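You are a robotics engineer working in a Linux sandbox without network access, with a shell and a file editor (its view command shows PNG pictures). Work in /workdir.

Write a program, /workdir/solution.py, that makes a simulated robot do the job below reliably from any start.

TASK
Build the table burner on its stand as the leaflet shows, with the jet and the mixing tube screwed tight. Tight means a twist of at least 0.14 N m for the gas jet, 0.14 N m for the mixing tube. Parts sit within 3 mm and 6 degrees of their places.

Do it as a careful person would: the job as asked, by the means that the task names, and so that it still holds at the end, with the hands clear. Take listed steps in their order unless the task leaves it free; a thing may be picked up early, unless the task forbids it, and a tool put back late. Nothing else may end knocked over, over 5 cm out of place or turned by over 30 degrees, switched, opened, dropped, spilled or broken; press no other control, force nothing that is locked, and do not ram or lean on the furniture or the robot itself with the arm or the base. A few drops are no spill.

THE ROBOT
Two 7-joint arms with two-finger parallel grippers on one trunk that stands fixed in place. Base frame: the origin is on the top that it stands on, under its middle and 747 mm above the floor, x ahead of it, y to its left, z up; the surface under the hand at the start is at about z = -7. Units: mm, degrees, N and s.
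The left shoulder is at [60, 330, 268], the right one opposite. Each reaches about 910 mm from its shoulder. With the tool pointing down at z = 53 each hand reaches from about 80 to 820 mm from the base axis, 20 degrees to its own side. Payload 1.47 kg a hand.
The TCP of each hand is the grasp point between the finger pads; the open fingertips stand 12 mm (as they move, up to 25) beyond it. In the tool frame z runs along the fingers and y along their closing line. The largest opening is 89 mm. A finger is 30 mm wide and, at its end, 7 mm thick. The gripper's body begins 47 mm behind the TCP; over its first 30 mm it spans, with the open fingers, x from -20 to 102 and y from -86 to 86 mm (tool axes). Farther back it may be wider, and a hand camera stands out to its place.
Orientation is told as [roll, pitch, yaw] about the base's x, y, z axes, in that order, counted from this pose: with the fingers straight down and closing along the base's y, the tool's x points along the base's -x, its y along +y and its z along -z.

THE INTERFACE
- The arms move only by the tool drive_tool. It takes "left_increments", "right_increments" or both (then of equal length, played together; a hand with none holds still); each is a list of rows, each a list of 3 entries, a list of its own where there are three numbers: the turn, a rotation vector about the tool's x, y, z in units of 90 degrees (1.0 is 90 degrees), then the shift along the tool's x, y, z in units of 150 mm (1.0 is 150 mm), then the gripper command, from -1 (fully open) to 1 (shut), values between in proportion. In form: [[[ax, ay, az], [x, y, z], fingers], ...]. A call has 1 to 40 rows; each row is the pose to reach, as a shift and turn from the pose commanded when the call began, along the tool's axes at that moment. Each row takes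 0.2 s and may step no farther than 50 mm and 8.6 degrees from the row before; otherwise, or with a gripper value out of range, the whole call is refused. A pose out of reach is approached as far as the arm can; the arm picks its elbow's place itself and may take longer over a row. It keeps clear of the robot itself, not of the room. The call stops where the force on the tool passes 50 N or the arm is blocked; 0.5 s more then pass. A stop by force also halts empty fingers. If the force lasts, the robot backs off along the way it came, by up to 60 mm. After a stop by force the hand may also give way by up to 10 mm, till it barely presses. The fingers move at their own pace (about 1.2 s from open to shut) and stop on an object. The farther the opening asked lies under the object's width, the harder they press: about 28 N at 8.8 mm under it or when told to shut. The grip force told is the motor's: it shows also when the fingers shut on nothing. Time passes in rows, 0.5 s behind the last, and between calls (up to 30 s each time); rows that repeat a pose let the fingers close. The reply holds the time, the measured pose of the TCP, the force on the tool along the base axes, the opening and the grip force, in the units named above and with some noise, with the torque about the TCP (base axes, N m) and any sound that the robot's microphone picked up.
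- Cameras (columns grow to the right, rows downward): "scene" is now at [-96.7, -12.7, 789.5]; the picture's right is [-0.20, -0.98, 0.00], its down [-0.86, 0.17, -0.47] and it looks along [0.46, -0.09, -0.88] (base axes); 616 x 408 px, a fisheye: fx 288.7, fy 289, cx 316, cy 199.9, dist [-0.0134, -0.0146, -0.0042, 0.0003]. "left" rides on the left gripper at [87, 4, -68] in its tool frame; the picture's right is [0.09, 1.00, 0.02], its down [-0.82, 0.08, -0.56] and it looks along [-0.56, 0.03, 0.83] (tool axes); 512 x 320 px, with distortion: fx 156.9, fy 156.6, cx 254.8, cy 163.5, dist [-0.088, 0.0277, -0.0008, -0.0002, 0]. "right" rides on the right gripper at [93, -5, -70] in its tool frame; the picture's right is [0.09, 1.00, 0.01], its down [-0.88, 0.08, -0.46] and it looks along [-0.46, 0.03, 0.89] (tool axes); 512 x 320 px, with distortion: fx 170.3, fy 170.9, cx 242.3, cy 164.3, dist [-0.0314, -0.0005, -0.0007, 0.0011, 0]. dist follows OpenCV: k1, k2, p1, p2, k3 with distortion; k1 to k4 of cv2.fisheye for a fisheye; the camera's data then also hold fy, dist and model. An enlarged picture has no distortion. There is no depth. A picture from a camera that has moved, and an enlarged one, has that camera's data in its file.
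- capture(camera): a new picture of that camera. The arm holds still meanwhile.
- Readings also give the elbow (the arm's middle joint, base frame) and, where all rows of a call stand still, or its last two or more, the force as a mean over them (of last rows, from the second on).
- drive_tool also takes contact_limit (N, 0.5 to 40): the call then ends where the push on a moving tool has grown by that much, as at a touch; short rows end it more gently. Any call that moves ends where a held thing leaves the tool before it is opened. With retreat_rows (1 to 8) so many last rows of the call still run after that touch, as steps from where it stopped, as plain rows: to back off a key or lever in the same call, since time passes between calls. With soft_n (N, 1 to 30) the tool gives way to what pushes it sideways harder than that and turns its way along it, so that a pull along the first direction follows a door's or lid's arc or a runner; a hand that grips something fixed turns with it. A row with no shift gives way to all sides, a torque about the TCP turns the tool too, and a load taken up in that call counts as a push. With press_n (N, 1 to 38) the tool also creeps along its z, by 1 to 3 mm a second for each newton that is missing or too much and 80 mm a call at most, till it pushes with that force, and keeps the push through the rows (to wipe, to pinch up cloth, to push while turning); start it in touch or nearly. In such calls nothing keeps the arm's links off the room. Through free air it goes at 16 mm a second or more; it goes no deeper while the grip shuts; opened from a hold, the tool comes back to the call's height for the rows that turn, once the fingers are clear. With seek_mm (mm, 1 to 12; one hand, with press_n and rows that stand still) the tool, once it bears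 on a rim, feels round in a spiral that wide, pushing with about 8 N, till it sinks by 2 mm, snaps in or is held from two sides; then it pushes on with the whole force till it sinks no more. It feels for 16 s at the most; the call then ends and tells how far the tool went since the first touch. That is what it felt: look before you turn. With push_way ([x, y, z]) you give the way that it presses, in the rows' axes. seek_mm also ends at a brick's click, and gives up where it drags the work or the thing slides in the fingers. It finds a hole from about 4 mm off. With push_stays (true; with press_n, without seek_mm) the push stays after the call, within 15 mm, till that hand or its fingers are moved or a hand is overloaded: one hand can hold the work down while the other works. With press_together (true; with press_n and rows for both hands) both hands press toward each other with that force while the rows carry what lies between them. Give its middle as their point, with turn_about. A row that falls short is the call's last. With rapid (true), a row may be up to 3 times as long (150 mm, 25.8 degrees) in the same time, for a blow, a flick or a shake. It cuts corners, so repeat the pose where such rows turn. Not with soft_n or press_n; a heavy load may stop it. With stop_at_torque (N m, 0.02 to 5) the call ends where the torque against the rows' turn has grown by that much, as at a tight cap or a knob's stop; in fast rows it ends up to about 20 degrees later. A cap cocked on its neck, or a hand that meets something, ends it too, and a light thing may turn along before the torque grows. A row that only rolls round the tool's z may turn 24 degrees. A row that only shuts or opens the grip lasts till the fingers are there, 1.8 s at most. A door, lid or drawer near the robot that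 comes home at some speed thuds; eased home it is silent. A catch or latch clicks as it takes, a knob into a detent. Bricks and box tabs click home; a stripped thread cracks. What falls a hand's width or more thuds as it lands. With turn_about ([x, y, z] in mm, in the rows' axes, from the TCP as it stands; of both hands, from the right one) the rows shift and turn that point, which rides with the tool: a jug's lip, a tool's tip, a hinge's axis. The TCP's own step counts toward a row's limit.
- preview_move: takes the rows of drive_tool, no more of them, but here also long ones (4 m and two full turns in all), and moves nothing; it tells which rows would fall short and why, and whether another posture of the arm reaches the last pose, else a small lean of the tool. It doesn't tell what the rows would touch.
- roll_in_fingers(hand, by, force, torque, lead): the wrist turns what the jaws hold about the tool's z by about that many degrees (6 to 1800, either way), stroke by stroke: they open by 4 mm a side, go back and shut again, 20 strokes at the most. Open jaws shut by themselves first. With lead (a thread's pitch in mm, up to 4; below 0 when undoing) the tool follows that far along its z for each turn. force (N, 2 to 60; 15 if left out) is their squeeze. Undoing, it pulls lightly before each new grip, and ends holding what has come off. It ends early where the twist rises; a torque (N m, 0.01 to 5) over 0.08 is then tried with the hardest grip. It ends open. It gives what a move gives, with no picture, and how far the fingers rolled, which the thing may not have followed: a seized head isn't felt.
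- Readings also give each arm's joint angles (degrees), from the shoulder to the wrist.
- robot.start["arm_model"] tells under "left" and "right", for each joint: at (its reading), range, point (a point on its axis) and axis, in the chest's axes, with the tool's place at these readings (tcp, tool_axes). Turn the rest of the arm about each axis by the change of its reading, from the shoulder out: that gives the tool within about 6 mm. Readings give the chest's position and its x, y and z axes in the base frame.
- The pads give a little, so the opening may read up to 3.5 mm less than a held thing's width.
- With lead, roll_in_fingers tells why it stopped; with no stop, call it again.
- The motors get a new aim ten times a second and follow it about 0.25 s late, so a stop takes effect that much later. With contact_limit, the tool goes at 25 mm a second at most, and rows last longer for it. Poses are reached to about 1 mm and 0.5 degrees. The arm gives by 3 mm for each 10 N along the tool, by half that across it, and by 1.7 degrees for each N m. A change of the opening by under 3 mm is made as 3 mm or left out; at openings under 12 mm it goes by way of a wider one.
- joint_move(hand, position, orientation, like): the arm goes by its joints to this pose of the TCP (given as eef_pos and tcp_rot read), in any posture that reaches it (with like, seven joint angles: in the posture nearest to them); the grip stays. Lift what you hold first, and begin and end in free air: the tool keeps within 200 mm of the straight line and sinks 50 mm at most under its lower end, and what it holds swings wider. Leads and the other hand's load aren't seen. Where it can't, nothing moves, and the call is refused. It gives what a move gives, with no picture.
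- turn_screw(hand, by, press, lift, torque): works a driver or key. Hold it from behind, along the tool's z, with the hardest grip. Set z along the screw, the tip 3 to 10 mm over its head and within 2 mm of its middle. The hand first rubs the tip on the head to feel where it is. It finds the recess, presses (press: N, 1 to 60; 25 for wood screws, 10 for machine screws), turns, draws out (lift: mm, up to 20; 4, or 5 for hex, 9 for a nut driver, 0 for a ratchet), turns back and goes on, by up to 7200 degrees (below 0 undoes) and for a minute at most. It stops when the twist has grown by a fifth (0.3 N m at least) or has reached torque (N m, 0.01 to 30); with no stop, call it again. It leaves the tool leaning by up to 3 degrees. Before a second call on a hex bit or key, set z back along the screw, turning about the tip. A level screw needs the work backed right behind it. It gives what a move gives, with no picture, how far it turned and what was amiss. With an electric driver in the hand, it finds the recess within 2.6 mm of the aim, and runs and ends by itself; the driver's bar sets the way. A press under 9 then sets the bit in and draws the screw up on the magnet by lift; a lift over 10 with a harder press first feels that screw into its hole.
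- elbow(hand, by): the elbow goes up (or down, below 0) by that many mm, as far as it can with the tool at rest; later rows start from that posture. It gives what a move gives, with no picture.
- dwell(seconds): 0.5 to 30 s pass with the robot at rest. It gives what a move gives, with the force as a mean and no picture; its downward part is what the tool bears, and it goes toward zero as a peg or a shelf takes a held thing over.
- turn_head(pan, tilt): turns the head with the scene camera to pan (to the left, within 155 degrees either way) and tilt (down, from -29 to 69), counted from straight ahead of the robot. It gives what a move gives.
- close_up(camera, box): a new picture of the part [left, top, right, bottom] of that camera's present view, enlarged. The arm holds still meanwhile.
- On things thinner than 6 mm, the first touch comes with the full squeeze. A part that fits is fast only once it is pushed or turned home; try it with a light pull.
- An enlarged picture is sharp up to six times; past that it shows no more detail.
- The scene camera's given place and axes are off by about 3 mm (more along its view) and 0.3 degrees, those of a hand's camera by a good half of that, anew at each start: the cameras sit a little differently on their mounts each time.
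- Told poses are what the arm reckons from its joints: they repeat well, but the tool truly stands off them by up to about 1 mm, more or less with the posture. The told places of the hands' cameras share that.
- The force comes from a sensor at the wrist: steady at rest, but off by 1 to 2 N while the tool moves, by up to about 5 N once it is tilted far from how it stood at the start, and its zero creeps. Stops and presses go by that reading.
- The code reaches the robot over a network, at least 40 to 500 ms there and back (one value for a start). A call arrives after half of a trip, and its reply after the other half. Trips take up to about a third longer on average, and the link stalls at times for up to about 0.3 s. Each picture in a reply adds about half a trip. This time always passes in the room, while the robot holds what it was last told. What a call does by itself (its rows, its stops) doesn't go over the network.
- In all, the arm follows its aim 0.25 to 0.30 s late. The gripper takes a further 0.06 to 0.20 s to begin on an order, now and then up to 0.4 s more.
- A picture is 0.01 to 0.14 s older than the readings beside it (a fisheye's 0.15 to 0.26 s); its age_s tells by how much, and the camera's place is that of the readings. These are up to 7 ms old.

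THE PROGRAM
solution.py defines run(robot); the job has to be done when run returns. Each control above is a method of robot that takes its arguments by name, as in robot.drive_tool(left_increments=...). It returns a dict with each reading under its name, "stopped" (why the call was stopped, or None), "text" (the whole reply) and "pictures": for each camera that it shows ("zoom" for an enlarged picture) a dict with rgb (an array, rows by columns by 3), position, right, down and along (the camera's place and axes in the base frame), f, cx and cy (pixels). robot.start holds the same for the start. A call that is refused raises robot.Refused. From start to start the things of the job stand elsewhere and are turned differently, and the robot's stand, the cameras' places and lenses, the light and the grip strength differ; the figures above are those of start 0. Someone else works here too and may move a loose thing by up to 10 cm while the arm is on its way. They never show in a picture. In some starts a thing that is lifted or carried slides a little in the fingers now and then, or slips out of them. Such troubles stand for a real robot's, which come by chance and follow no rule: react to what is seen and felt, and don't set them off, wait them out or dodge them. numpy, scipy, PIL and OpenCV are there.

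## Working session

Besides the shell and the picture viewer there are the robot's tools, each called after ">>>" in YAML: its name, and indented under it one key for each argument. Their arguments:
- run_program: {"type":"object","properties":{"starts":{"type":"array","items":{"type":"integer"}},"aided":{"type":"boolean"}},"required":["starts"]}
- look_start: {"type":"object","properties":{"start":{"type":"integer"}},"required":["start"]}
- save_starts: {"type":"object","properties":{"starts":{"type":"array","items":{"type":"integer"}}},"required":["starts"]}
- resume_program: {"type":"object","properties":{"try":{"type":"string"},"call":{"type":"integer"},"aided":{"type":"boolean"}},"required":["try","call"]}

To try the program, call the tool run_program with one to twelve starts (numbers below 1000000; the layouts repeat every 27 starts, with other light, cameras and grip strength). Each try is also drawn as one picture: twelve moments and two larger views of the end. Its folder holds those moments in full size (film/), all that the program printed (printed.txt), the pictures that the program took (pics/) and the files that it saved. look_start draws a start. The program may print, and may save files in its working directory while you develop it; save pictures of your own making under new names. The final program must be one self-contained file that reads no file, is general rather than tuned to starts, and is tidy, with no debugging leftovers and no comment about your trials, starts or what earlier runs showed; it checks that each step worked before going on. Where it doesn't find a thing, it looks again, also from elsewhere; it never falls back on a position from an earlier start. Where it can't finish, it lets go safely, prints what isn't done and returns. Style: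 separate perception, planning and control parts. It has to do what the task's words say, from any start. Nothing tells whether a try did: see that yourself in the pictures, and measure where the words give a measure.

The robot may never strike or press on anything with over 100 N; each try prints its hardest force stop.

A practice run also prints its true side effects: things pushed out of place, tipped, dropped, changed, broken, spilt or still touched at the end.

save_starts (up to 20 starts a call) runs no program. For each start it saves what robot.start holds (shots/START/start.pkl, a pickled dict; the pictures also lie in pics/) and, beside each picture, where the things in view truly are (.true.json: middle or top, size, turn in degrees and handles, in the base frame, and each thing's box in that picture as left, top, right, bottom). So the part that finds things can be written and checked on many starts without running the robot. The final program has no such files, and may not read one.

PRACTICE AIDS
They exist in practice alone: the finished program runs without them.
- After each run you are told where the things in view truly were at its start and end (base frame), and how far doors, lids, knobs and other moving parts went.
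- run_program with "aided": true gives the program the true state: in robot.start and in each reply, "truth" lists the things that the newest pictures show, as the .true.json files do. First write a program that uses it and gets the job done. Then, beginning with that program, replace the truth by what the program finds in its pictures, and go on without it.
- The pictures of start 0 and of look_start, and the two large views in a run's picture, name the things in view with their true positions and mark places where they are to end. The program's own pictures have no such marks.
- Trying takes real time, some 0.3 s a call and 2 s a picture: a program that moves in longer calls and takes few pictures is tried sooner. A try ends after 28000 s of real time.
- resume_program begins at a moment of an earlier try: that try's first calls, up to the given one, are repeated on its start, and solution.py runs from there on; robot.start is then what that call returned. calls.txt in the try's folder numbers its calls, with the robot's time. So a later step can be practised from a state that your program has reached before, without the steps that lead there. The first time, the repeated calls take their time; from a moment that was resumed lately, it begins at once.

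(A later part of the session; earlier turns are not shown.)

>>> run_program:
  starts: [176,177,178,179,180,181,182,183,184,185,186,187]

```text
start 176: the program ran to its end; ended at 679 s after 297 calls; force stops 0; side effects: none; picture: runs/029_start176/film.png
truly, at the start (base frame, mm): burner stand middle [334.0, -41.0, 22.0], turned 89.0 degrees; air shutter middle [359.0, 153.0, 15.0], turned -126.0 degrees; pierced gallery middle [408.0, 242.0, 24.0], turned 55.0 degrees; clay burner head middle [329.0, -242.0, 18.0], turned -5.0 degrees; tall mantle middle [398.0, -251.0, 32.0], turned -6.0 degrees; glass chimney middle [419.0, -345.0, 63.0], turned -121.0 degrees; gas jet middle [288.0, 148.0, 16.0], turned -72.0 degrees; mixing tube middle [407.0, 143.0, 17.0], turned -82.0 degrees; table burner parts board middle [321.0, 217.0, 6.0], turned -85.0 degrees; table burner leaflet middle [595.0, -3.0, 121.0], turned -84.0 degrees; table burner parts board middle [370.0, -317.0, 4.0], turned -88.0 degrees
truly, at the end (base frame, mm): burner stand middle [333.0, -41.0, 22.0], turned 89.0 degrees; air shutter middle [334.0, -41.0, 77.0], turned -111.0 degrees; pierced gallery middle [334.0, -42.0, 123.0], turned 15.0 degrees; clay burner head middle [334.0, -42.0, 145.0], turned 5.0 degrees; tall mantle middle [334.0, -41.0, 176.0], turned -15.0 degrees; glass chimney middle [333.0, -42.0, 181.0], turned -81.0 degrees; gas jet middle [333.0, -41.0, 52.0], turned -72.0 degrees; mixing tube middle [333.0, -41.0, 88.0], turned -21.0 degrees; table burner parts board middle [370.0, -317.0, 4.0], turned -88.0 degrees; table burner parts board middle [321.0, 217.0, 6.0], turned -85.0 degrees
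The burner is built.

start 177: the program ran to its end; ended at 682 s after 332 calls; force stops 0; side effects: none; picture: runs/029_start177/film.png
truly, at the start (base frame, mm): burner stand middle [265.0, -3.0, 20.0], turned 91.0 degrees; air shutter middle [307.0, 88.0, 4.0], turned -102.0 degrees; pierced gallery middle [292.0, 321.0, 15.0], turned -42.0 degrees; clay burner head middle [358.0, -392.0, 17.0], turned -11.0 degrees; tall mantle middle [320.0, -336.0, 30.0], turned 1.0 degrees; glass chimney middle [386.0, -260.0, 49.0], turned -27.0 degrees; gas jet middle [246.0, 159.0, 14.0], turned 46.0 degrees; mixing tube middle [346.0, 241.0, 16.0], turned 13.0 degrees; table burner leaflet middle [535.0, -76.0, 128.0], turned -90.0 degrees; table burner parts board middle [265.0, 203.0, 5.0], turned -90.0 degrees; table burner parts board middle [284.0, -374.0, 3.0], turned -74.0 degrees
truly, at the end (base frame, mm): burner stand middle [264.0, -4.0, 20.0], turned 91.0 degrees; air shutter middle [264.0, -3.0, 72.0], turned -18.0 degrees; pierced gallery middle [264.0, -3.0, 115.0], turned 94.0 degrees; clay burner head middle [265.0, -3.0, 136.0], turned 48.0 degrees; tall mantle middle [265.0, -3.0, 166.0], turned 102.0 degrees; glass chimney middle [265.0, -3.0, 170.0], turned 23.0 degrees; gas jet middle [264.0, -4.0, 48.0], turned 35.0 degrees; mixing tube middle [264.0, -4.0, 82.0], turned 71.0 degrees; table burner parts board middle [284.0, -374.0, 3.0], turned -74.0 degrees; table burner parts board middle [265.0, 203.0, 5.0], turned -90.0 degrees
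The burner is built.

start 178: the program ran to its end; ended at 796 s after 374 calls; force stops 0; side effects: none; picture: runs/029_start178/film.png
truly, at the start (base frame, mm): burner stand middle [260.0, -64.0, 19.0], turned 64.0 degrees; air shutter middle [368.0, 240.0, 13.0], turned -28.0 degrees; pierced gallery middle [320.0, 305.0, 21.0], turned -50.0 degrees; clay burner head middle [307.0, -234.0, 16.0], turned -143.0 degrees; tall mantle middle [427.0, -306.0, 19.0], turned -10.0 degrees; glass chimney middle [139.0, -161.0, 17.0], turned -130.0 degrees; gas jet middle [351.0, 119.0, 4.0], turned 118.0 degrees; mixing tube middle [482.0, 183.0, 10.0], turned 57.0 degrees; table burner parts board middle [368.0, 256.0, 4.0], turned -91.0 degrees; table burner leaflet middle [597.0, -49.0, 123.0], turned -93.0 degrees; table burner parts board middle [302.0, -315.0, 3.0], turned -91.0 degrees
truly, at the end (base frame, mm): burner stand middle [260.0, -64.0, 19.0], turned 64.0 degrees; air shutter middle [260.0, -63.0, 68.0], turned -40.0 degrees; pierced gallery middle [260.0, -64.0, 110.0], turned -100.0 degrees; clay burner head middle [260.0, -63.0, 130.0], turned -132.0 degrees; tall mantle middle [261.0, -63.0, 159.0], turned 80.0 degrees; glass chimney middle [260.0, -63.0, 163.0], turned -19.0 degrees; gas jet middle [260.0, -64.0, 46.0], turned -110.0 degrees; mixing tube middle [260.0, -64.0, 78.0], turned -40.0 degrees; table burner parts board middle [302.0, -315.0, 3.0], turned -91.0 degrees; table burner parts board middle [368.0, 256.0, 5.0], turned -91.0 degrees
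Setback: the tall mantle has moved.
The burner is built.

start 179: the program ran to its end; ended at 681 s after 307 calls; force stops 0; side effects: none; picture: runs/029_start179/film.png
truly, at the start (base frame, mm): burner stand middle [314.0, 75.0, 24.0], turned 117.0 degrees; air shutter middle [335.0, 337.0, 18.0], turned -66.0 degrees; pierced gallery middle [430.0, 342.0, 25.0], turned 76.0 degrees; clay burner head middle [367.0, -274.0, 21.0], turned -136.0 degrees; tall mantle middle [330.0, -324.0, 33.0], turned -18.0 degrees; glass chimney middle [368.0, -165.0, 60.0], turned -169.0 degrees; gas jet middle [346.0, 204.0, 9.0], turned -38.0 degrees; mixing tube middle [313.0, 410.0, 20.0], turned 55.0 degrees; table burner parts board middle [340.0, 353.0, 9.0], turned -103.0 degrees; table burner leaflet middle [586.0, 26.0, 127.0], turned -95.0 degrees; table burner parts board middle [350.0, -229.0, 8.0], turned -121.0 degrees
truly, at the end (base frame, mm): burner stand middle [314.0, 75.0, 24.0], turned 117.0 degrees; air shutter middle [314.0, 75.0, 73.0], turned -85.0 degrees; pierced gallery middle [314.0, 75.0, 114.0], turned 36.0 degrees; clay burner head middle [314.0, 75.0, 134.0], turned -95.0 degrees; tall mantle middle [315.0, 75.0, 162.0], turned -58.0 degrees; glass chimney middle [314.0, 75.0, 166.0], turned -139.0 degrees; gas jet middle [314.0, 75.0, 50.0], turned 47.0 degrees; mixing tube middle [314.0, 75.0, 83.0], turned -176.0 degrees; table burner parts board middle [340.0, 353.0, 9.0], turned -103.0 degrees; table burner parts board middle [350.0, -229.0, 8.0], turned -121.0 degrees
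The burner is built.

start 180: the program ran to its end; ended at 692 s after 324 calls; force stops 0; side effects: none; picture: runs/029_start180/film.png
truly, at the start (base frame, mm): burner stand middle [186.0, 111.0, 20.0], turned 166.0 degrees; air shutter middle [185.0, 226.0, 4.0], turned 76.0 degrees; pierced gallery middle [344.0, 308.0, 22.0], turned -28.0 degrees; clay burner head middle [275.0, -185.0, 17.0], turned 32.0 degrees; tall mantle middle [254.0, -99.0, 31.0], turned 107.0 degrees; glass chimney middle [359.0, -223.0, 61.0], turned -74.0 degrees; gas jet middle [206.0, 301.0, 14.0], turned 90.0 degrees; mixing tube middle [419.0, 432.0, 6.0], turned -43.0 degrees; table burner leaflet middle [524.0, 127.0, 133.0], turned -85.0 degrees; table burner parts board middle [237.0, 376.0, 5.0], turned -85.0 degrees; table burner parts board middle [277.0, -184.0, 2.0], turned -96.0 degrees
truly, at the end (base frame, mm): burner stand middle [186.0, 110.0, 20.0], turned 166.0 degrees; air shutter middle [185.0, 111.0, 74.0], turned 46.0 degrees; pierced gallery middle [186.0, 111.0, 120.0], turned -48.0 degrees; clay burner head middle [186.0, 110.0, 142.0], turned 50.0 degrees; tall mantle middle [186.0, 110.0, 173.0], turned 107.0 degrees; glass chimney middle [187.0, 111.0, 177.0], turned -24.0 degrees; gas jet middle [186.0, 110.0, 50.0], turned -1.0 degrees; mixing tube middle [186.0, 110.0, 85.0], turned 136.0 degrees; table burner parts board middle [237.0, 376.0, 5.0], turned -85.0 degrees; table burner parts board middle [277.0, -184.0, 2.0], turned -96.0 degrees
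The burner is built.

start 181: the program ran to its end; ended at 752 s after 329 calls; force stops 0; side effects: none; picture: runs/029_start181/film.png
truly, at the start (base frame, mm): burner stand middle [314.0, -39.0, 23.0], turned 39.0 degrees; air shutter middle [304.0, 261.0, 17.0], turned 80.0 degrees; pierced gallery middle [361.0, 336.0, 25.0], turned 52.0 degrees; clay burner head middle [390.0, -231.0, 20.0], turned 17.0 degrees; tall mantle middle [277.0, -334.0, 32.0], turned 151.0 degrees; glass chimney middle [388.0, -65.0, 22.0], turned -25.0 degrees; gas jet middle [259.0, 177.0, 8.0], turned 150.0 degrees; mixing tube middle [392.0, 252.0, 19.0], turned -140.0 degrees; table burner leaflet middle [587.0, 3.0, 136.0], turned -88.0 degrees; table burner parts board middle [328.0, 322.0, 9.0], turned -96.0 degrees; table burner parts board middle [347.0, -248.0, 7.0], turned -92.0 degrees
truly, at the end (base frame, mm): burner stand middle [314.0, -39.0, 23.0], turned 39.0 degrees; air shutter middle [314.0, -38.0, 71.0], turned 26.0 degrees; pierced gallery middle [314.0, -39.0, 112.0], turned -7.0 degrees; clay burner head middle [314.0, -39.0, 132.0], turned 17.0 degrees; tall mantle middle [314.0, -40.0, 160.0], turned 119.0 degrees; glass chimney middle [315.0, -38.0, 164.0], turned 105.0 degrees; gas jet middle [314.0, -39.0, 49.0], turned -118.0 degrees; mixing tube middle [314.0, -39.0, 81.0], turned 116.0 degrees; table burner parts board middle [328.0, 322.0, 9.0], turned -96.0 degrees; table burner parts board middle [347.0, -248.0, 7.0], turned -92.0 degrees
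The burner is built.

start 182: the program ran to its end; ended at 704 s after 315 calls; force stops 0; side effects: none; picture: runs/029_start182/film.png
truly, at the start (base frame, mm): burner stand middle [253.0, 10.0, 23.0], turned -60.0 degrees; air shutter middle [238.0, 175.0, 7.0], turned -113.0 degrees; pierced gallery middle [337.0, 369.0, 25.0], turned -64.0 degrees; clay burner head middle [241.0, -335.0, 20.0], turned -80.0 degrees; tall mantle middle [206.0, -194.0, 33.0], turned 161.0 degrees; glass chimney middle [335.0, -300.0, 61.0], turned -19.0 degrees; gas jet middle [258.0, 241.0, 18.0], turned 89.0 degrees; mixing tube middle [401.0, 407.0, 9.0], turned 53.0 degrees; table burner leaflet middle [506.0, -34.0, 130.0], turned -100.0 degrees; table burner parts board middle [278.0, 315.0, 8.0], turned -108.0 degrees; table burner parts board middle [243.0, -283.0, 6.0], turned -87.0 degrees
truly, at the end (base frame, mm): burner stand middle [253.0, 10.0, 23.0], turned -60.0 degrees; air shutter middle [253.0, 11.0, 74.0], turned -108.0 degrees; pierced gallery middle [253.0, 10.0, 118.0], turned -135.0 degrees; clay burner head middle [253.0, 9.0, 138.0], turned -61.0 degrees; tall mantle middle [253.0, 9.0, 168.0], turned 161.0 degrees; glass chimney middle [253.0, 9.0, 172.0], turned 1.0 degrees; gas jet middle [253.0, 10.0, 51.0], turned 164.0 degrees; mixing tube middle [253.0, 10.0, 85.0], turned 162.0 degrees; table burner parts board middle [278.0, 315.0, 8.0], turned -108.0 degrees; table burner parts board middle [243.0, -283.0, 6.0], turned -87.0 degrees
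The burner is built.

start 183: the program ran to its end; ended at 745 s after 324 calls; force stops 0; side effects: none; picture: runs/029_start183/film.png
truly, at the start (base frame, mm): burner stand middle [297.0, -72.0, 25.0], turned -62.0 degrees; air shutter middle [334.0, 103.0, 8.0], turned -86.0 degrees; pierced gallery middle [363.0, 354.0, 27.0], turned -157.0 degrees; clay burner head middle [240.0, -294.0, 22.0], turned -4.0 degrees; tall mantle middle [305.0, -324.0, 36.0], turned -128.0 degrees; glass chimney middle [393.0, -221.0, 67.0], turned -1.0 degrees; gas jet middle [228.0, 155.0, 19.0], turned 141.0 degrees; mixing tube middle [373.0, 147.0, 9.0], turned -107.0 degrees; table burner leaflet middle [551.0, -39.0, 122.0], turned -88.0 degrees; table burner parts board middle [297.0, 270.0, 9.0], turned -82.0 degrees; table burner parts board middle [311.0, -298.0, 7.0], turned -91.0 degrees
truly, at the end (base frame, mm): burner stand middle [297.0, -72.0, 25.0], turned -62.0 degrees; air shutter middle [297.0, -71.0, 81.0], turned -113.0 degrees; pierced gallery middle [297.0, -72.0, 128.0], turned 143.0 degrees; clay burner head middle [297.0, -73.0, 151.0], turned 15.0 degrees; tall mantle middle [297.0, -73.0, 183.0], turned -148.0 degrees; glass chimney middle [297.0, -72.0, 187.0], turned 9.0 degrees; gas jet middle [297.0, -72.0, 55.0], turned 89.0 degrees; mixing tube middle [297.0, -72.0, 92.0], turned 158.0 degrees; table burner parts board middle [311.0, -298.0, 7.0], turned -91.0 degrees; table burner parts board middle [297.0, 270.0, 9.0], turned -82.0 degrees
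The burner is built.

start 184: the program ran to its end; ended at 631 s after 318 calls; force stops 0; side effects: none; picture: runs/029_start184/film.png
truly, at the start (base frame, mm): burner stand middle [234.0, -6.0, 27.0], turned 127.0 degrees; air shutter middle [325.0, 258.0, 20.0], turned 102.0 degrees; pierced gallery middle [405.0, 414.0, 29.0], turned 133.0 degrees; clay burner head middle [172.0, -187.0, 23.0], turned 16.0 degrees; tall mantle middle [206.0, -299.0, 37.0], turned -151.0 degrees; glass chimney middle [301.0, -216.0, 69.0], turned -26.0 degrees; gas jet middle [279.0, 212.0, 21.0], turned -108.0 degrees; mixing tube middle [294.0, 378.0, 22.0], turned 109.0 degrees; table burner leaflet middle [534.0, -68.0, 128.0], turned -93.0 degrees; table burner parts board middle [323.0, 312.0, 11.0], turned -91.0 degrees; table burner parts board middle [247.0, -268.0, 8.0], turned -85.0 degrees
truly, at the end (base frame, mm): burner stand middle [234.0, -6.0, 27.0], turned 127.0 degrees; air shutter middle [234.0, -6.0, 83.0], turned 113.0 degrees; pierced gallery middle [234.0, -6.0, 130.0], turned 53.0 degrees; tall mantle middle [235.0, -7.0, 185.0], turned -141.0 degrees; glass chimney middle [234.0, -7.0, 189.0], turned -36.0 degrees; gas jet middle [234.0, -6.0, 58.0], turned 73.0 degrees; mixing tube middle [234.0, -6.0, 94.0], turned -156.0 degrees; table burner parts board middle [323.0, 312.0, 11.0], turned -91.0 degrees; table burner parts board middle [247.0, -268.0, 8.0], turned -85.0 degrees
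The burner is built.

start 185: the program ran to its end; ended at 678 s after 321 calls; force stops 0; side effects: none; picture: runs/029_start185/film.png
truly, at the start (base frame, mm): burner stand middle [373.0, -86.0, 20.0], turned -32.0 degrees; air shutter middle [346.0, 63.0, 3.0], turned 41.0 degrees; pierced gallery middle [419.0, 138.0, 22.0], turned 39.0 degrees; clay burner head middle [277.0, -341.0, 17.0], turned 123.0 degrees; tall mantle middle [453.0, -378.0, 31.0], turned -24.0 degrees; glass chimney middle [389.0, -293.0, 62.0], turned 2.0 degrees; gas jet middle [285.0, 185.0, 14.0], turned 127.0 degrees; mixing tube middle [445.0, 195.0, 11.0], turned -35.0 degrees; table burner parts board middle [382.0, -390.0, 2.0], turned -82.0 degrees; table burner parts board middle [322.0, 203.0, 4.0], turned -82.0 degrees; table burner leaflet middle [644.0, -80.0, 115.0], turned -84.0 degrees
truly, at the end (base frame, mm): burner stand middle [373.0, -86.0, 20.0], turned -32.0 degrees; air shutter middle [373.0, -85.0, 76.0], turned 19.0 degrees; pierced gallery middle [373.0, -86.0, 122.0], turned 19.0 degrees; clay burner head middle [374.0, -86.0, 145.0], turned 163.0 degrees; tall mantle middle [374.0, -86.0, 176.0], turned 36.0 degrees; glass chimney middle [373.0, -86.0, 181.0], turned 32.0 degrees; gas jet middle [373.0, -86.0, 51.0], turned -120.0 degrees; mixing tube middle [373.0, -86.0, 87.0], turned 18.0 degrees; table burner parts board middle [382.0, -390.0, 2.0], turned -82.0 degrees; table burner parts board middle [322.0, 203.0, 4.0], turned -82.0 degrees
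The burner is built.

start 186: the program ran to its end; ended at 814 s after 410 calls; force stops 0; side effects: none; picture: runs/029_start186/film.png
truly, at the start (base frame, mm): burner stand middle [286.0, -50.0, 23.0], turned 153.0 degrees; air shutter middle [255.0, 139.0, 7.0], turned -1.0 degrees; pierced gallery middle [407.0, 218.0, 25.0], turned 98.0 degrees; clay burner head middle [165.0, -201.0, 10.0], turned -150.0 degrees; tall mantle middle [209.0, -252.0, 33.0], turned 90.0 degrees; glass chimney middle [286.0, -344.0, 62.0], turned 173.0 degrees; gas jet middle [332.0, 255.0, 17.0], turned 0.0 degrees; mixing tube middle [435.0, 288.0, 19.0], turned 71.0 degrees; table burner leaflet middle [527.0, -74.0, 126.0], turned -96.0 degrees; table burner parts board middle [347.0, 333.0, 8.0], turned -105.0 degrees; table burner parts board middle [280.0, -280.0, 6.0], turned -99.0 degrees
truly, at the end (base frame, mm): burner stand middle [262.0, 19.0, 23.0], turned 153.0 degrees; air shutter middle [262.0, 18.0, 75.0], turned -36.0 degrees; pierced gallery middle [262.0, 18.0, 118.0], turned 12.0 degrees; clay burner head middle [263.0, 18.0, 139.0], turned -120.0 degrees; tall mantle middle [263.0, 19.0, 169.0], turned 71.0 degrees; glass chimney middle [262.0, 19.0, 173.0], turned 153.0 degrees; gas jet middle [262.0, 19.0, 51.0], turned -11.0 degrees; mixing tube middle [262.0, 19.0, 85.0], turned -36.0 degrees; table burner parts board middle [347.0, 333.0, 8.0], turned -105.0 degrees; table burner parts board middle [280.0, -281.0, 6.0], turned -99.0 degrees
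Setback: the left hand's camera has too few views of the stand.
Setback: the left hand was stopped: stopped in row 6 (left hand): the held thing left the tool; the commanded pose is now the measured one.
Setback: the left hand was stopped: stopped in row 6 (left hand): the held thing left the tool; the commanded pose is now the measured one.
The burner is built.

start 187: the program ran to its end; ended at 733 s after 356 calls; force stops 0; side effects: none; picture: runs/029_start187/film.png
truly, at the start (base frame, mm): burner stand middle [251.0, 21.0, 20.0], turned -40.0 degrees; air shutter middle [207.0, 297.0, 15.0], turned 147.0 degrees; pierced gallery middle [238.0, 385.0, 22.0], turned 30.0 degrees; clay burner head middle [273.0, -222.0, 17.0], turned 29.0 degrees; tall mantle middle [288.0, -141.0, 30.0], turned 42.0 degrees; glass chimney middle [324.0, -205.0, 57.0], turned -88.0 degrees; gas jet middle [232.0, 208.0, 6.0], turned 34.0 degrees; mixing tube middle [374.0, 418.0, 7.0], turned 4.0 degrees; table burner leaflet middle [512.0, 80.0, 135.0], turned -87.0 degrees; table burner parts board middle [257.0, 357.0, 6.0], turned -88.0 degrees; table burner parts board middle [248.0, -212.0, 4.0], turned -88.0 degrees
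truly, at the end (base frame, mm): burner stand middle [185.0, 2.0, 20.0], turned -39.0 degrees; air shutter middle [184.0, 2.0, 69.0], turned -80.0 degrees; pierced gallery middle [185.0, 2.0, 110.0], turned -10.0 degrees; tall mantle middle [185.0, 2.0, 158.0], turned 83.0 degrees; glass chimney middle [185.0, 2.0, 162.0], turned -87.0 degrees; gas jet middle [185.0, 2.0, 47.0], turned 143.0 degrees; mixing tube middle [185.0, 2.0, 79.0], turned 10.0 degrees; table burner parts board middle [257.0, 357.0, 6.0], turned -88.0 degrees; table burner parts board middle [248.0, -212.0, 4.0], turned -88.0 degrees
Setback: the left hand's camera has too few views of the stand.
The burner is built.
```

View /workdir/runs/029_start186/film.png

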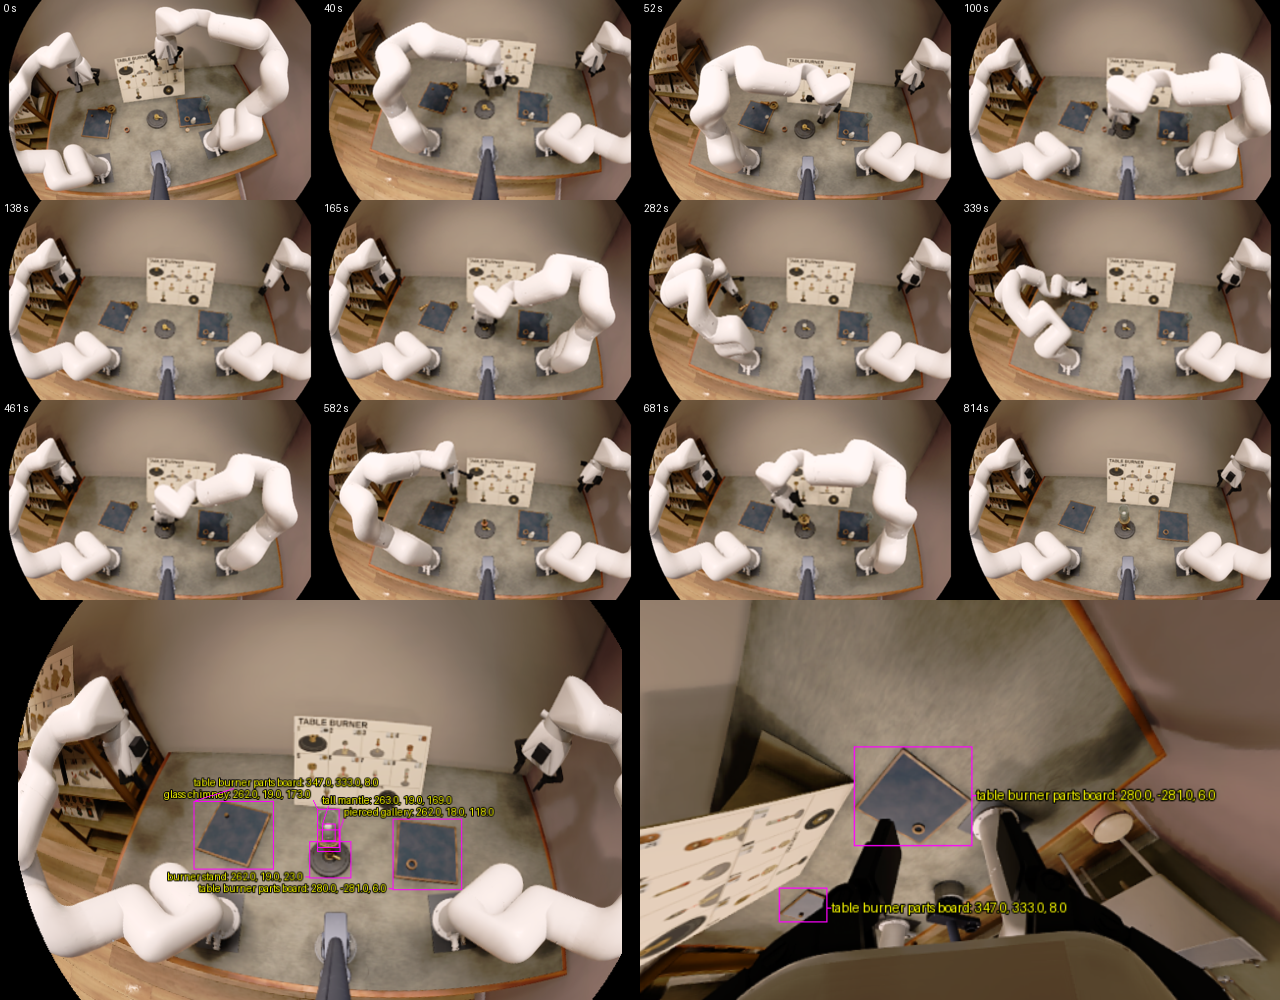

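```bash
cd /workdir/runs; ls 029_start186; grep -n "roll_in" 029_start186/calls.txt | cut -c1-300; for d in 029_*; do echo $d $(grep -c roll_in $d/calls.txt); done; grep -n -i "left the tool" 029_start186/calls.txt | cut -c1-200
```

```text
calls.txt
film
film.png
pics
printed.txt
solution.py
102:102 223.2 s roll_in_fingers
103:103 259.0 s roll_in_fingers
189:189 460.7 s roll_in_fingers
190:190 497.0 s roll_in_fingers
029_start176 4
029_start177 4
029_start178 6
029_start179 4
029_start180 4
029_start181 4
029_start182 4
029_start183 4
029_start184 4
029_start185 6
029_start186 4
029_start187 4
```

>>> run_program:
  starts: [188,189,190,191,192,193,194,195,196,197,198,199]

```text
start 188: the program ran to its end; ended at 824 s after 355 calls; force stops 0; side effects: none; picture: runs/030_start188/film.png
truly, at the start (base frame, mm): burner stand middle [380.0, 42.0, 19.0], turned 45.0 degrees; air shutter middle [391.0, 186.0, 13.0], turned -104.0 degrees; pierced gallery middle [496.0, 281.0, 21.0], turned -53.0 degrees; clay burner head middle [257.0, -313.0, 16.0], turned -128.0 degrees; tall mantle middle [325.0, -344.0, 29.0], turned -114.0 degrees; glass chimney middle [314.0, -177.0, 59.0], turned -51.0 degrees; gas jet middle [321.0, 211.0, 13.0], turned -111.0 degrees; mixing tube middle [373.0, 293.0, 15.0], turned -167.0 degrees; table burner parts board middle [394.0, 266.0, 3.0], turned -94.0 degrees; table burner leaflet middle [609.0, -21.0, 127.0], turned -99.0 degrees; table burner parts board middle [295.0, -253.0, 1.0], turned -101.0 degrees
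truly, at the end (base frame, mm): burner stand middle [424.0, -6.0, 19.0], turned 47.0 degrees; air shutter middle [424.0, -6.0, 72.0], turned 178.0 degrees; pierced gallery middle [424.0, -6.0, 117.0], turned -94.0 degrees; clay burner head middle [425.0, -6.0, 139.0], turned -109.0 degrees; tall mantle middle [425.0, -6.0, 170.0], turned -74.0 degrees; glass chimney middle [425.0, -6.0, 174.0], turned -41.0 degrees; gas jet middle [424.0, -6.0, 48.0], turned -7.0 degrees; mixing tube middle [424.0, -6.0, 83.0], turned 177.0 degrees; table burner parts board middle [394.0, 266.0, 3.0], turned -94.0 degrees; table burner parts board middle [295.0, -253.0, 1.0], turned -101.0 degrees
Setback: the left hand's camera has too few views of the stand.
The burner is built.

start 189: the program ran to its end; ended at 721 s after 359 calls; force stops 0; side effects: none; picture: runs/030_start189/film.png
truly, at the start (base frame, mm): burner stand middle [297.0, 18.0, 21.0], turned 103.0 degrees; air shutter middle [322.0, 223.0, 14.0], turned -93.0 degrees; pierced gallery middle [430.0, 190.0, 12.0], turned -142.0 degrees; clay burner head middle [285.0, -149.0, 18.0], turned -117.0 degrees; tall mantle middle [212.0, -274.0, 31.0], turned -31.0 degrees; glass chimney middle [344.0, -182.0, 62.0], turned -96.0 degrees; gas jet middle [324.0, 278.0, 15.0], turned 174.0 degrees; mixing tube middle [168.0, 278.0, 6.0], turned 32.0 degrees; table burner leaflet middle [577.0, -22.0, 136.0], turned -95.0 degrees; table burner parts board middle [360.0, 313.0, 5.0], turned -120.0 degrees; table burner parts board middle [263.0, -242.0, 3.0], turned -91.0 degrees
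truly, at the end (base frame, mm): burner stand middle [336.0, -43.0, 21.0], turned 102.0 degrees; air shutter middle [336.0, -43.0, 76.0], turned -174.0 degrees; pierced gallery middle [337.0, -43.0, 123.0], turned 178.0 degrees; clay burner head middle [337.0, -43.0, 146.0], turned -97.0 degrees; tall mantle middle [337.0, -44.0, 178.0], turned -70.0 degrees; glass chimney middle [337.0, -43.0, 182.0], turned -119.0 degrees; gas jet middle [336.0, -43.0, 51.0], turned -147.0 degrees; mixing tube middle [336.0, -43.0, 88.0], turned -84.0 degrees; table burner parts board middle [360.0, 313.0, 5.0], turned -120.0 degrees; table burner parts board middle [263.0, -242.0, 3.0], turned -91.0 degrees
Setback: the left hand's camera has too few views of the stand.
The burner is built.

start 190: the program ran to its end; ended at 655 s after 300 calls; force stops 0; side effects: none; picture: runs/030_start190/film.png
truly, at the start (base frame, mm): burner stand middle [287.0, -107.0, 23.0], turned -163.0 degrees; air shutter middle [346.0, 78.0, 7.0], turned 0.0 degrees; pierced gallery middle [430.0, 346.0, 18.0], turned 73.0 degrees; clay burner head middle [348.0, -447.0, 20.0], turned 2.0 degrees; tall mantle middle [319.0, -373.0, 33.0], turned 175.0 degrees; glass chimney middle [407.0, -292.0, 64.0], turned 97.0 degrees; gas jet middle [273.0, 133.0, 17.0], turned -64.0 degrees; mixing tube middle [435.0, 261.0, 17.0], turned 52.0 degrees; table burner leaflet middle [608.0, -93.0, 127.0], turned -93.0 degrees; table burner parts board middle [334.0, -357.0, 5.0], turned -74.0 degrees; table burner parts board middle [338.0, 219.0, 8.0], turned -90.0 degrees
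truly, at the end (base frame, mm): burner stand middle [287.0, -107.0, 23.0], turned -163.0 degrees; air shutter middle [287.0, -106.0, 77.0], turned 19.0 degrees; pierced gallery middle [287.0, -107.0, 123.0], turned -131.0 degrees; clay burner head middle [288.0, -107.0, 145.0], turned 52.0 degrees; tall mantle middle [288.0, -107.0, 176.0], turned -95.0 degrees; glass chimney middle [287.0, -107.0, 180.0], turned 137.0 degrees; gas jet middle [287.0, -107.0, 53.0], turned 147.0 degrees; mixing tube middle [287.0, -107.0, 88.0], turned 110.0 degrees; table burner parts board middle [334.0, -357.0, 5.0], turned -74.0 degrees; table burner parts board middle [338.0, 219.0, 8.0], turned -90.0 degrees
The burner is built.

start 191: the program ran to its end; ended at 722 s after 308 calls; force stops 0; side effects: none; picture: runs/030_start191/film.png
truly, at the start (base frame, mm): burner stand middle [277.0, -6.0, 19.0], turned -58.0 degrees; air shutter middle [232.0, 170.0, 13.0], turned -32.0 degrees; pierced gallery middle [273.0, 276.0, 21.0], turned -148.0 degrees; clay burner head middle [368.0, -276.0, 16.0], turned -160.0 degrees; tall mantle middle [272.0, -250.0, 29.0], turned -13.0 degrees; glass chimney middle [398.0, -353.0, 59.0], turned 43.0 degrees; gas jet middle [316.0, 190.0, 13.0], turned 34.0 degrees; mixing tube middle [371.0, 314.0, 15.0], turned -79.0 degrees; table burner leaflet middle [566.0, -83.0, 132.0], turned -93.0 degrees; table burner parts board middle [281.0, 262.0, 3.0], turned -89.0 degrees; table burner parts board middle [312.0, -331.0, 1.0], turned -78.0 degrees
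truly, at the end (base frame, mm): burner stand middle [277.0, -6.0, 19.0], turned -58.0 degrees; pierced gallery middle [277.0, -6.0, 119.0], turned -158.0 degrees; clay burner head middle [277.0, -7.0, 141.0], turned -111.0 degrees; tall mantle middle [277.0, -7.0, 172.0], turned 26.0 degrees; glass chimney middle [277.0, -6.0, 176.0], turned 63.0 degrees; gas jet middle [277.0, -6.0, 49.0], turned 131.0 degrees; mixing tube middle [277.0, -6.0, 84.0], turned 163.0 degrees; table burner parts board middle [312.0, -331.0, 1.0], turned -78.0 degrees; table burner parts board middle [281.0, 262.0, 3.0], turned -89.0 degrees
The burner is built.

start 192: the program ran to its end; ended at 714 s after 318 calls; force stops 0; side effects: none; picture: runs/030_start192/film.png
truly, at the start (base frame, mm): burner stand middle [372.0, -128.0, 25.0], turned -34.0 degrees; air shutter middle [286.0, 189.0, 19.0], turned -83.0 degrees; pierced gallery middle [382.0, 287.0, 27.0], turned 40.0 degrees; clay burner head middle [336.0, -381.0, 22.0], turned -95.0 degrees; tall mantle middle [278.0, -441.0, 35.0], turned -177.0 degrees; glass chimney middle [441.0, -408.0, 65.0], turned 39.0 degrees; gas jet middle [264.0, 101.0, 9.0], turned -171.0 degrees; mixing tube middle [361.0, 122.0, 19.0], turned -155.0 degrees; table burner leaflet middle [591.0, -21.0, 134.0], turned -77.0 degrees; table burner parts board middle [363.0, -354.0, 8.0], turned -86.0 degrees; table burner parts board middle [303.0, 220.0, 10.0], turned -96.0 degrees
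truly, at the end (base frame, mm): burner stand middle [372.0, -128.0, 25.0], turned -34.0 degrees; air shutter middle [372.0, -128.0, 78.0], turned -79.0 degrees; pierced gallery middle [372.0, -129.0, 122.0], turned -10.0 degrees; clay burner head middle [373.0, -129.0, 144.0], turned -65.0 degrees; tall mantle middle [373.0, -129.0, 174.0], turned 163.0 degrees; glass chimney middle [373.0, -129.0, 178.0], turned 59.0 degrees; gas jet middle [372.0, -128.0, 54.0], turned 173.0 degrees; mixing tube middle [372.0, -128.0, 89.0], turned 102.0 degrees; table burner parts board middle [363.0, -354.0, 8.0], turned -86.0 degrees; table burner parts board middle [303.0, 220.0, 10.0], turned -96.0 degrees
The burner is built.

start 193: the program ran to its end; ended at 692 s after 356 calls; force stops 0; side effects: none; picture: runs/030_start193/film.png
truly, at the start (base frame, mm): burner stand middle [265.0, -71.0, 25.0], turned 141.0 degrees; air shutter middle [273.0, 108.0, 10.0], turned 126.0 degrees; pierced gallery middle [264.0, 251.0, 27.0], turned -136.0 degrees; clay burner head middle [257.0, -309.0, 22.0], turned 81.0 degrees; tall mantle middle [272.0, -269.0, 35.0], turned -101.0 degrees; glass chimney middle [368.0, -303.0, 63.0], turned -20.0 degrees; gas jet middle [199.0, 102.0, 10.0], turned 38.0 degrees; mixing tube middle [338.0, 157.0, 20.0], turned -128.0 degrees; table burner leaflet middle [528.0, -74.0, 133.0], turned -88.0 degrees; table burner parts board middle [251.0, 259.0, 11.0], turned -92.0 degrees; table burner parts board middle [303.0, -328.0, 9.0], turned -80.0 degrees
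truly, at the end (base frame, mm): burner stand middle [170.0, -71.0, 25.0], turned 144.0 degrees; air shutter middle [170.0, -72.0, 76.0], turned 121.0 degrees; pierced gallery middle [170.0, -71.0, 119.0], turned -156.0 degrees; tall mantle middle [170.0, -72.0, 168.0], turned -111.0 degrees; glass chimney middle [170.0, -71.0, 172.0], turned 30.0 degrees; gas jet middle [170.0, -71.0, 53.0], turned 110.0 degrees; mixing tube middle [170.0, -71.0, 86.0], turned -150.0 degrees; table burner parts board middle [303.0, -328.0, 9.0], turned -80.0 degrees; table burner parts board middle [251.0, 259.0, 11.0], turned -92.0 degrees
Setback: the left hand's camera has too few views of the stand.
The burner is built.

start 194: the program ran to its end; ended at 639 s after 309 calls; force stops 0; side effects: none; picture: runs/030_start194/film.png
truly, at the start (base frame, mm): burner stand middle [306.0, -38.0, 27.0], turned 164.0 degrees; air shutter middle [293.0, 68.0, 10.0], turned -159.0 degrees; pierced gallery middle [328.0, 285.0, 29.0], turned -101.0 degrees; clay burner head middle [385.0, -280.0, 13.0], turned -152.0 degrees; tall mantle middle [282.0, -354.0, 37.0], turned 65.0 degrees; glass chimney middle [371.0, -438.0, 68.0], turned -67.0 degrees; gas jet middle [275.0, 157.0, 21.0], turned -164.0 degrees; mixing tube middle [178.0, 171.0, 18.0], turned -178.0 degrees; table burner leaflet middle [569.0, -71.0, 136.0], turned -89.0 degrees; table burner parts board middle [294.0, 194.0, 11.0], turned -85.0 degrees; table burner parts board middle [293.0, -400.0, 9.0], turned -71.0 degrees
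truly, at the end (base frame, mm): burner stand middle [306.0, -37.0, 27.0], turned 164.0 degrees; air shutter middle [305.0, -37.0, 81.0], turned -130.0 degrees; pierced gallery middle [306.0, -37.0, 127.0], turned -111.0 degrees; clay burner head middle [306.0, -37.0, 149.0], turned -162.0 degrees; tall mantle middle [306.0, -37.0, 180.0], turned 16.0 degrees; glass chimney middle [307.0, -37.0, 184.0], turned 12.0 degrees; gas jet middle [306.0, -37.0, 57.0], turned -160.0 degrees; mixing tube middle [306.0, -37.0, 92.0], turned 51.0 degrees; table burner parts board middle [293.0, -400.0, 9.0], turned -71.0 degrees; table burner parts board middle [294.0, 194.0, 11.0], turned -85.0 degrees
The burner is built.

start 195: the program ran to its end; ended at 649 s after 303 calls; force stops 0; side effects: none; picture: runs/030_start195/film.png
truly, at the start (base frame, mm): burner stand middle [336.0, -38.0, 26.0], turned -132.0 degrees; air shutter middle [303.0, 161.0, 20.0], turned 16.0 degrees; pierced gallery middle [313.0, 330.0, 28.0], turned 20.0 degrees; clay burner head middle [379.0, -339.0, 23.0], turned 74.0 degrees; tall mantle middle [268.0, -310.0, 36.0], turned -107.0 degrees; glass chimney middle [537.0, -336.0, 24.0], turned 87.0 degrees; gas jet middle [332.0, 86.0, 10.0], turned 10.0 degrees; mixing tube middle [246.0, 114.0, 17.0], turned -79.0 degrees; table burner leaflet middle [601.0, -12.0, 137.0], turned -85.0 degrees; table burner parts board middle [314.0, 232.0, 11.0], turned -86.0 degrees; table burner parts board middle [352.0, -344.0, 9.0], turned -89.0 degrees
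truly, at the end (base frame, mm): burner stand middle [335.0, -38.0, 26.0], turned -132.0 degrees; air shutter middle [335.0, -37.0, 79.0], turned -18.0 degrees; pierced gallery middle [335.0, -38.0, 124.0], turned -9.0 degrees; clay burner head middle [335.0, -38.0, 145.0], turned 134.0 degrees; tall mantle middle [335.0, -39.0, 175.0], turned -107.0 degrees; glass chimney middle [336.0, -38.0, 180.0], turned 27.0 degrees; gas jet middle [335.0, -38.0, 55.0], turned 133.0 degrees; mixing tube middle [335.0, -38.0, 90.0], turned -109.0 degrees; table burner parts board middle [352.0, -344.0, 9.0], turned -89.0 degrees; table burner parts board middle [314.0, 232.0, 11.0], turned -86.0 degrees
The burner is built.

start 196: the program ran to its end; ended at 684 s after 302 calls; force stops 0; side effects: none; picture: runs/030_start196/film.png
truly, at the start (base frame, mm): burner stand middle [270.0, 43.0, 17.0], turned 0.0 degrees; air shutter middle [258.0, 375.0, 11.0], turned 0.0 degrees; pierced gallery middle [377.0, 377.0, 19.0], turned -134.0 degrees; clay burner head middle [356.0, -106.0, 14.0], turned -8.0 degrees; tall mantle middle [300.0, -287.0, 28.0], turned 92.0 degrees; glass chimney middle [345.0, -196.0, 57.0], turned 166.0 degrees; gas jet middle [320.0, 255.0, 1.0], turned -157.0 degrees; mixing tube middle [217.0, 331.0, 13.0], turned 59.0 degrees; table burner leaflet middle [587.0, 15.0, 113.0], turned -87.0 degrees; table burner parts board middle [303.0, 389.0, 2.0], turned -89.0 degrees; table burner parts board middle [318.0, -199.0, 0.0], turned -87.0 degrees
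truly, at the end (base frame, mm): burner stand middle [270.0, 44.0, 17.0], turned 0.0 degrees; air shutter middle [271.0, 44.0, 71.0], turned -134.0 degrees; pierced gallery middle [270.0, 43.0, 116.0], turned 165.0 degrees; clay burner head middle [271.0, 43.0, 137.0], turned 18.0 degrees; tall mantle middle [271.0, 43.0, 168.0], turned 123.0 degrees; glass chimney middle [271.0, 43.0, 172.0], turned -179.0 degrees; gas jet middle [270.0, 44.0, 47.0], turned 83.0 degrees; mixing tube middle [270.0, 44.0, 81.0], turned -44.0 degrees; table burner parts board middle [303.0, 389.0, 2.0], turned -89.0 degrees; table burner parts board middle [318.0, -199.0, 0.0], turned -87.0 degrees
The burner is built.

start 197: the program ran to its end; ended at 760 s after 365 calls; force stops 0; side effects: none; picture: runs/030_start197/film.png
truly, at the start (base frame, mm): burner stand middle [343.0, -63.0, 24.0], turned 161.0 degrees; air shutter middle [291.0, 208.0, 18.0], turned -145.0 degrees; pierced gallery middle [382.0, 337.0, 26.0], turned 19.0 degrees; clay burner head middle [455.0, -213.0, 11.0], turned 83.0 degrees; tall mantle middle [412.0, -421.0, 34.0], turned 54.0 degrees; glass chimney middle [437.0, -342.0, 62.0], turned -88.0 degrees; gas jet middle [281.0, 157.0, 19.0], turned 169.0 degrees; mixing tube middle [473.0, 291.0, 11.0], turned -142.0 degrees; table burner parts board middle [321.0, 240.0, 10.0], turned -82.0 degrees; table burner leaflet middle [613.0, -22.0, 135.0], turned -84.0 degrees; table burner parts board middle [386.0, -356.0, 8.0], turned -91.0 degrees
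truly, at the end (base frame, mm): burner stand middle [425.0, -31.0, 24.0], turned 161.0 degrees; air shutter middle [426.0, -31.0, 75.0], turned -158.0 degrees; pierced gallery middle [425.0, -31.0, 117.0], turned -11.0 degrees; clay burner head middle [425.0, -31.0, 137.0], turned 93.0 degrees; tall mantle middle [425.0, -31.0, 166.0], turned 162.0 degrees; glass chimney middle [425.0, -31.0, 170.0], turned -68.0 degrees; gas jet middle [425.0, -31.0, 52.0], turned 15.0 degrees; mixing tube middle [425.0, -31.0, 85.0], turned 112.0 degrees; table burner parts board middle [386.0, -356.0, 8.0], turned -91.0 degrees; table burner parts board middle [321.0, 240.0, 10.0], turned -82.0 degrees
Setback: the left hand's camera has too few views of the stand.
The burner is built.

start 198: the program ran to its end; ended at 951 s after 460 calls; force stops 0; side effects: none; picture: runs/030_start198/film.png
truly, at the start (base frame, mm): burner stand middle [219.0, -54.0, 17.0], turned 164.0 degrees; air shutter middle [227.0, 161.0, 11.0], turned 116.0 degrees; pierced gallery middle [304.0, 298.0, 19.0], turned 79.0 degrees; clay burner head middle [318.0, -326.0, 14.0], turned 18.0 degrees; tall mantle middle [403.0, -409.0, 27.0], turned -62.0 degrees; glass chimney middle [269.0, -483.0, 56.0], turned 154.0 degrees; gas jet middle [282.0, 148.0, 11.0], turned 75.0 degrees; mixing tube middle [356.0, 159.0, 11.0], turned -27.0 degrees; table burner leaflet middle [527.0, 8.0, 129.0], turned -84.0 degrees; table burner parts board middle [256.0, 222.0, 2.0], turned -87.0 degrees; table burner parts board middle [306.0, -408.0, 0.0], turned -82.0 degrees
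truly, at the end (base frame, mm): burner stand middle [219.0, -54.0, 17.0], turned 164.0 degrees; air shutter middle [219.0, -53.0, 70.0], turned 106.0 degrees; pierced gallery middle [219.0, -53.0, 114.0], turned 79.0 degrees; clay burner head middle [219.0, -53.0, 135.0], turned 27.0 degrees; tall mantle middle [219.0, -53.0, 165.0], turned 25.0 degrees; glass chimney middle [219.0, -53.0, 169.0], turned -70.0 degrees; gas jet middle [219.0, -54.0, 46.0], turned -158.0 degrees; mixing tube middle [219.0, -54.0, 80.0], turned -164.0 degrees; table burner parts board middle [306.0, -408.0, 0.0], turned -82.0 degrees; table burner parts board middle [256.0, 222.0, 2.0], turned -87.0 degrees
Setback: the right hand was stopped: stopped in row 6 (right hand): the held thing left the tool; the commanded pose is now the measured one.
Setback: the left hand was stopped: stopped in row 12 (left hand): the held thing left the tool; the commanded pose is now the measured one.
Setback: the left hand was stopped: stopped in row 24 (left hand): the held thing left the tool; the commanded pose is now the measured one.
The burner is built.

start 199: the program ran to its end; ended at 856 s after 435 calls; force stops 0; side effects: none; picture: runs/030_start199/film.png
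truly, at the start (base frame, mm): burner stand middle [280.0, -2.0, 25.0], turned 79.0 degrees; air shutter middle [254.0, 182.0, 18.0], turned -49.0 degrees; pierced gallery middle [399.0, 244.0, 27.0], turned -88.0 degrees; clay burner head middle [317.0, -196.0, 22.0], turned 138.0 degrees; tall mantle middle [383.0, -219.0, 35.0], turned 12.0 degrees; glass chimney middle [532.0, -299.0, 23.0], turned 92.0 degrees; gas jet middle [274.0, 234.0, 19.0], turned -117.0 degrees; mixing tube middle [292.0, 330.0, 21.0], turned -76.0 degrees; table burner leaflet middle [580.0, -19.0, 137.0], turned -87.0 degrees; table burner parts board middle [309.0, 274.0, 9.0], turned -86.0 degrees; table burner parts board middle [317.0, -297.0, 7.0], turned -84.0 degrees
truly, at the end (base frame, mm): burner stand middle [280.0, -2.0, 25.0], turned 79.0 degrees; air shutter middle [279.0, -1.0, 80.0], turned -35.0 degrees; pierced gallery middle [280.0, -2.0, 127.0], turned -128.0 degrees; clay burner head middle [280.0, -2.0, 149.0], turned 168.0 degrees; tall mantle middle [280.0, -2.0, 181.0], turned -27.0 degrees; glass chimney middle [280.0, -2.0, 185.0], turned 8.0 degrees; gas jet middle [280.0, -2.0, 55.0], turned -63.0 degrees; mixing tube middle [280.0, -2.0, 91.0], turned 144.0 degrees; table burner parts board middle [317.0, -297.0, 7.0], turned -84.0 degrees; table burner parts board middle [309.0, 273.0, 9.0], turned -86.0 degrees
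Setback: the tall mantle has moved.
Setback: the glass chimney is not where it was seen.
The burner is built.
```

```bash
cd /workdir/runs/030_start191; ls pics | grep png | tail -60 | tr '\n' ' '; python3 - <<'EOF'
import glob
from PIL import Image, ImageDraw
fs=sorted(glob.glob('pics/*.png'))
fs=[f for f in fs][-66:-18]
W=200
im=Image.new('RGB',(8*W,6*W))
for k,f in enumerate(fs):
    p=Image.open(f).convert('RGB'); p.thumbnail((W,W)); ImageDraw.Draw(p).text((2,2),f[5:],fill=(255,255,0)); im.paste(p,(k%8*W,k//8*W))
im.save('/tmp/o.png')
EOF
cmp /workdir/solution.py solution.py && cmp /workdir/solution.py ../029_start176/solution.py && echo same file
```

```text
171_zoom.png 173_zoom.png 174_zoom.png 175_zoom.png 180_zoom.png 182_zoom.png 193_zoom.png 198_zoom.png 199_zoom.png 201_zoom.png 202_zoom.png 206_zoom.png 209_zoom.png 211_zoom.png 212_zoom.png 213_zoom.png 219_zoom.png 221_zoom.png 229_zoom.png 230_zoom.png 232_zoom.png 233_zoom.png 237_zoom.png 240_zoom.png 242_zoom.png 243_zoom.png 244_zoom.png 249_zoom.png 251_zoom.png 254_zoom.png 265_zoom.png 266_zoom.png 268_zoom.png 269_zoom.png 273_zoom.png 276_zoom.png 278_zoom.png 279_zoom.png 280_zoom.png 285_zoom.png 288_zoom.png 290_zoom.png 299_zoom.png 300_zoom.png 302_zoom.png 303_zoom.png 306_zoom.png 309_zoom.png 311_zoom.png 312_zoom.png 313_zoom.png 318_zoom.png 321_zoom.png 323_zoom.png 334_zoom.png 335_zoom.png 338_zoom.png 339_zoom.png 342_zoom.png 345_zoom.png same file
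```

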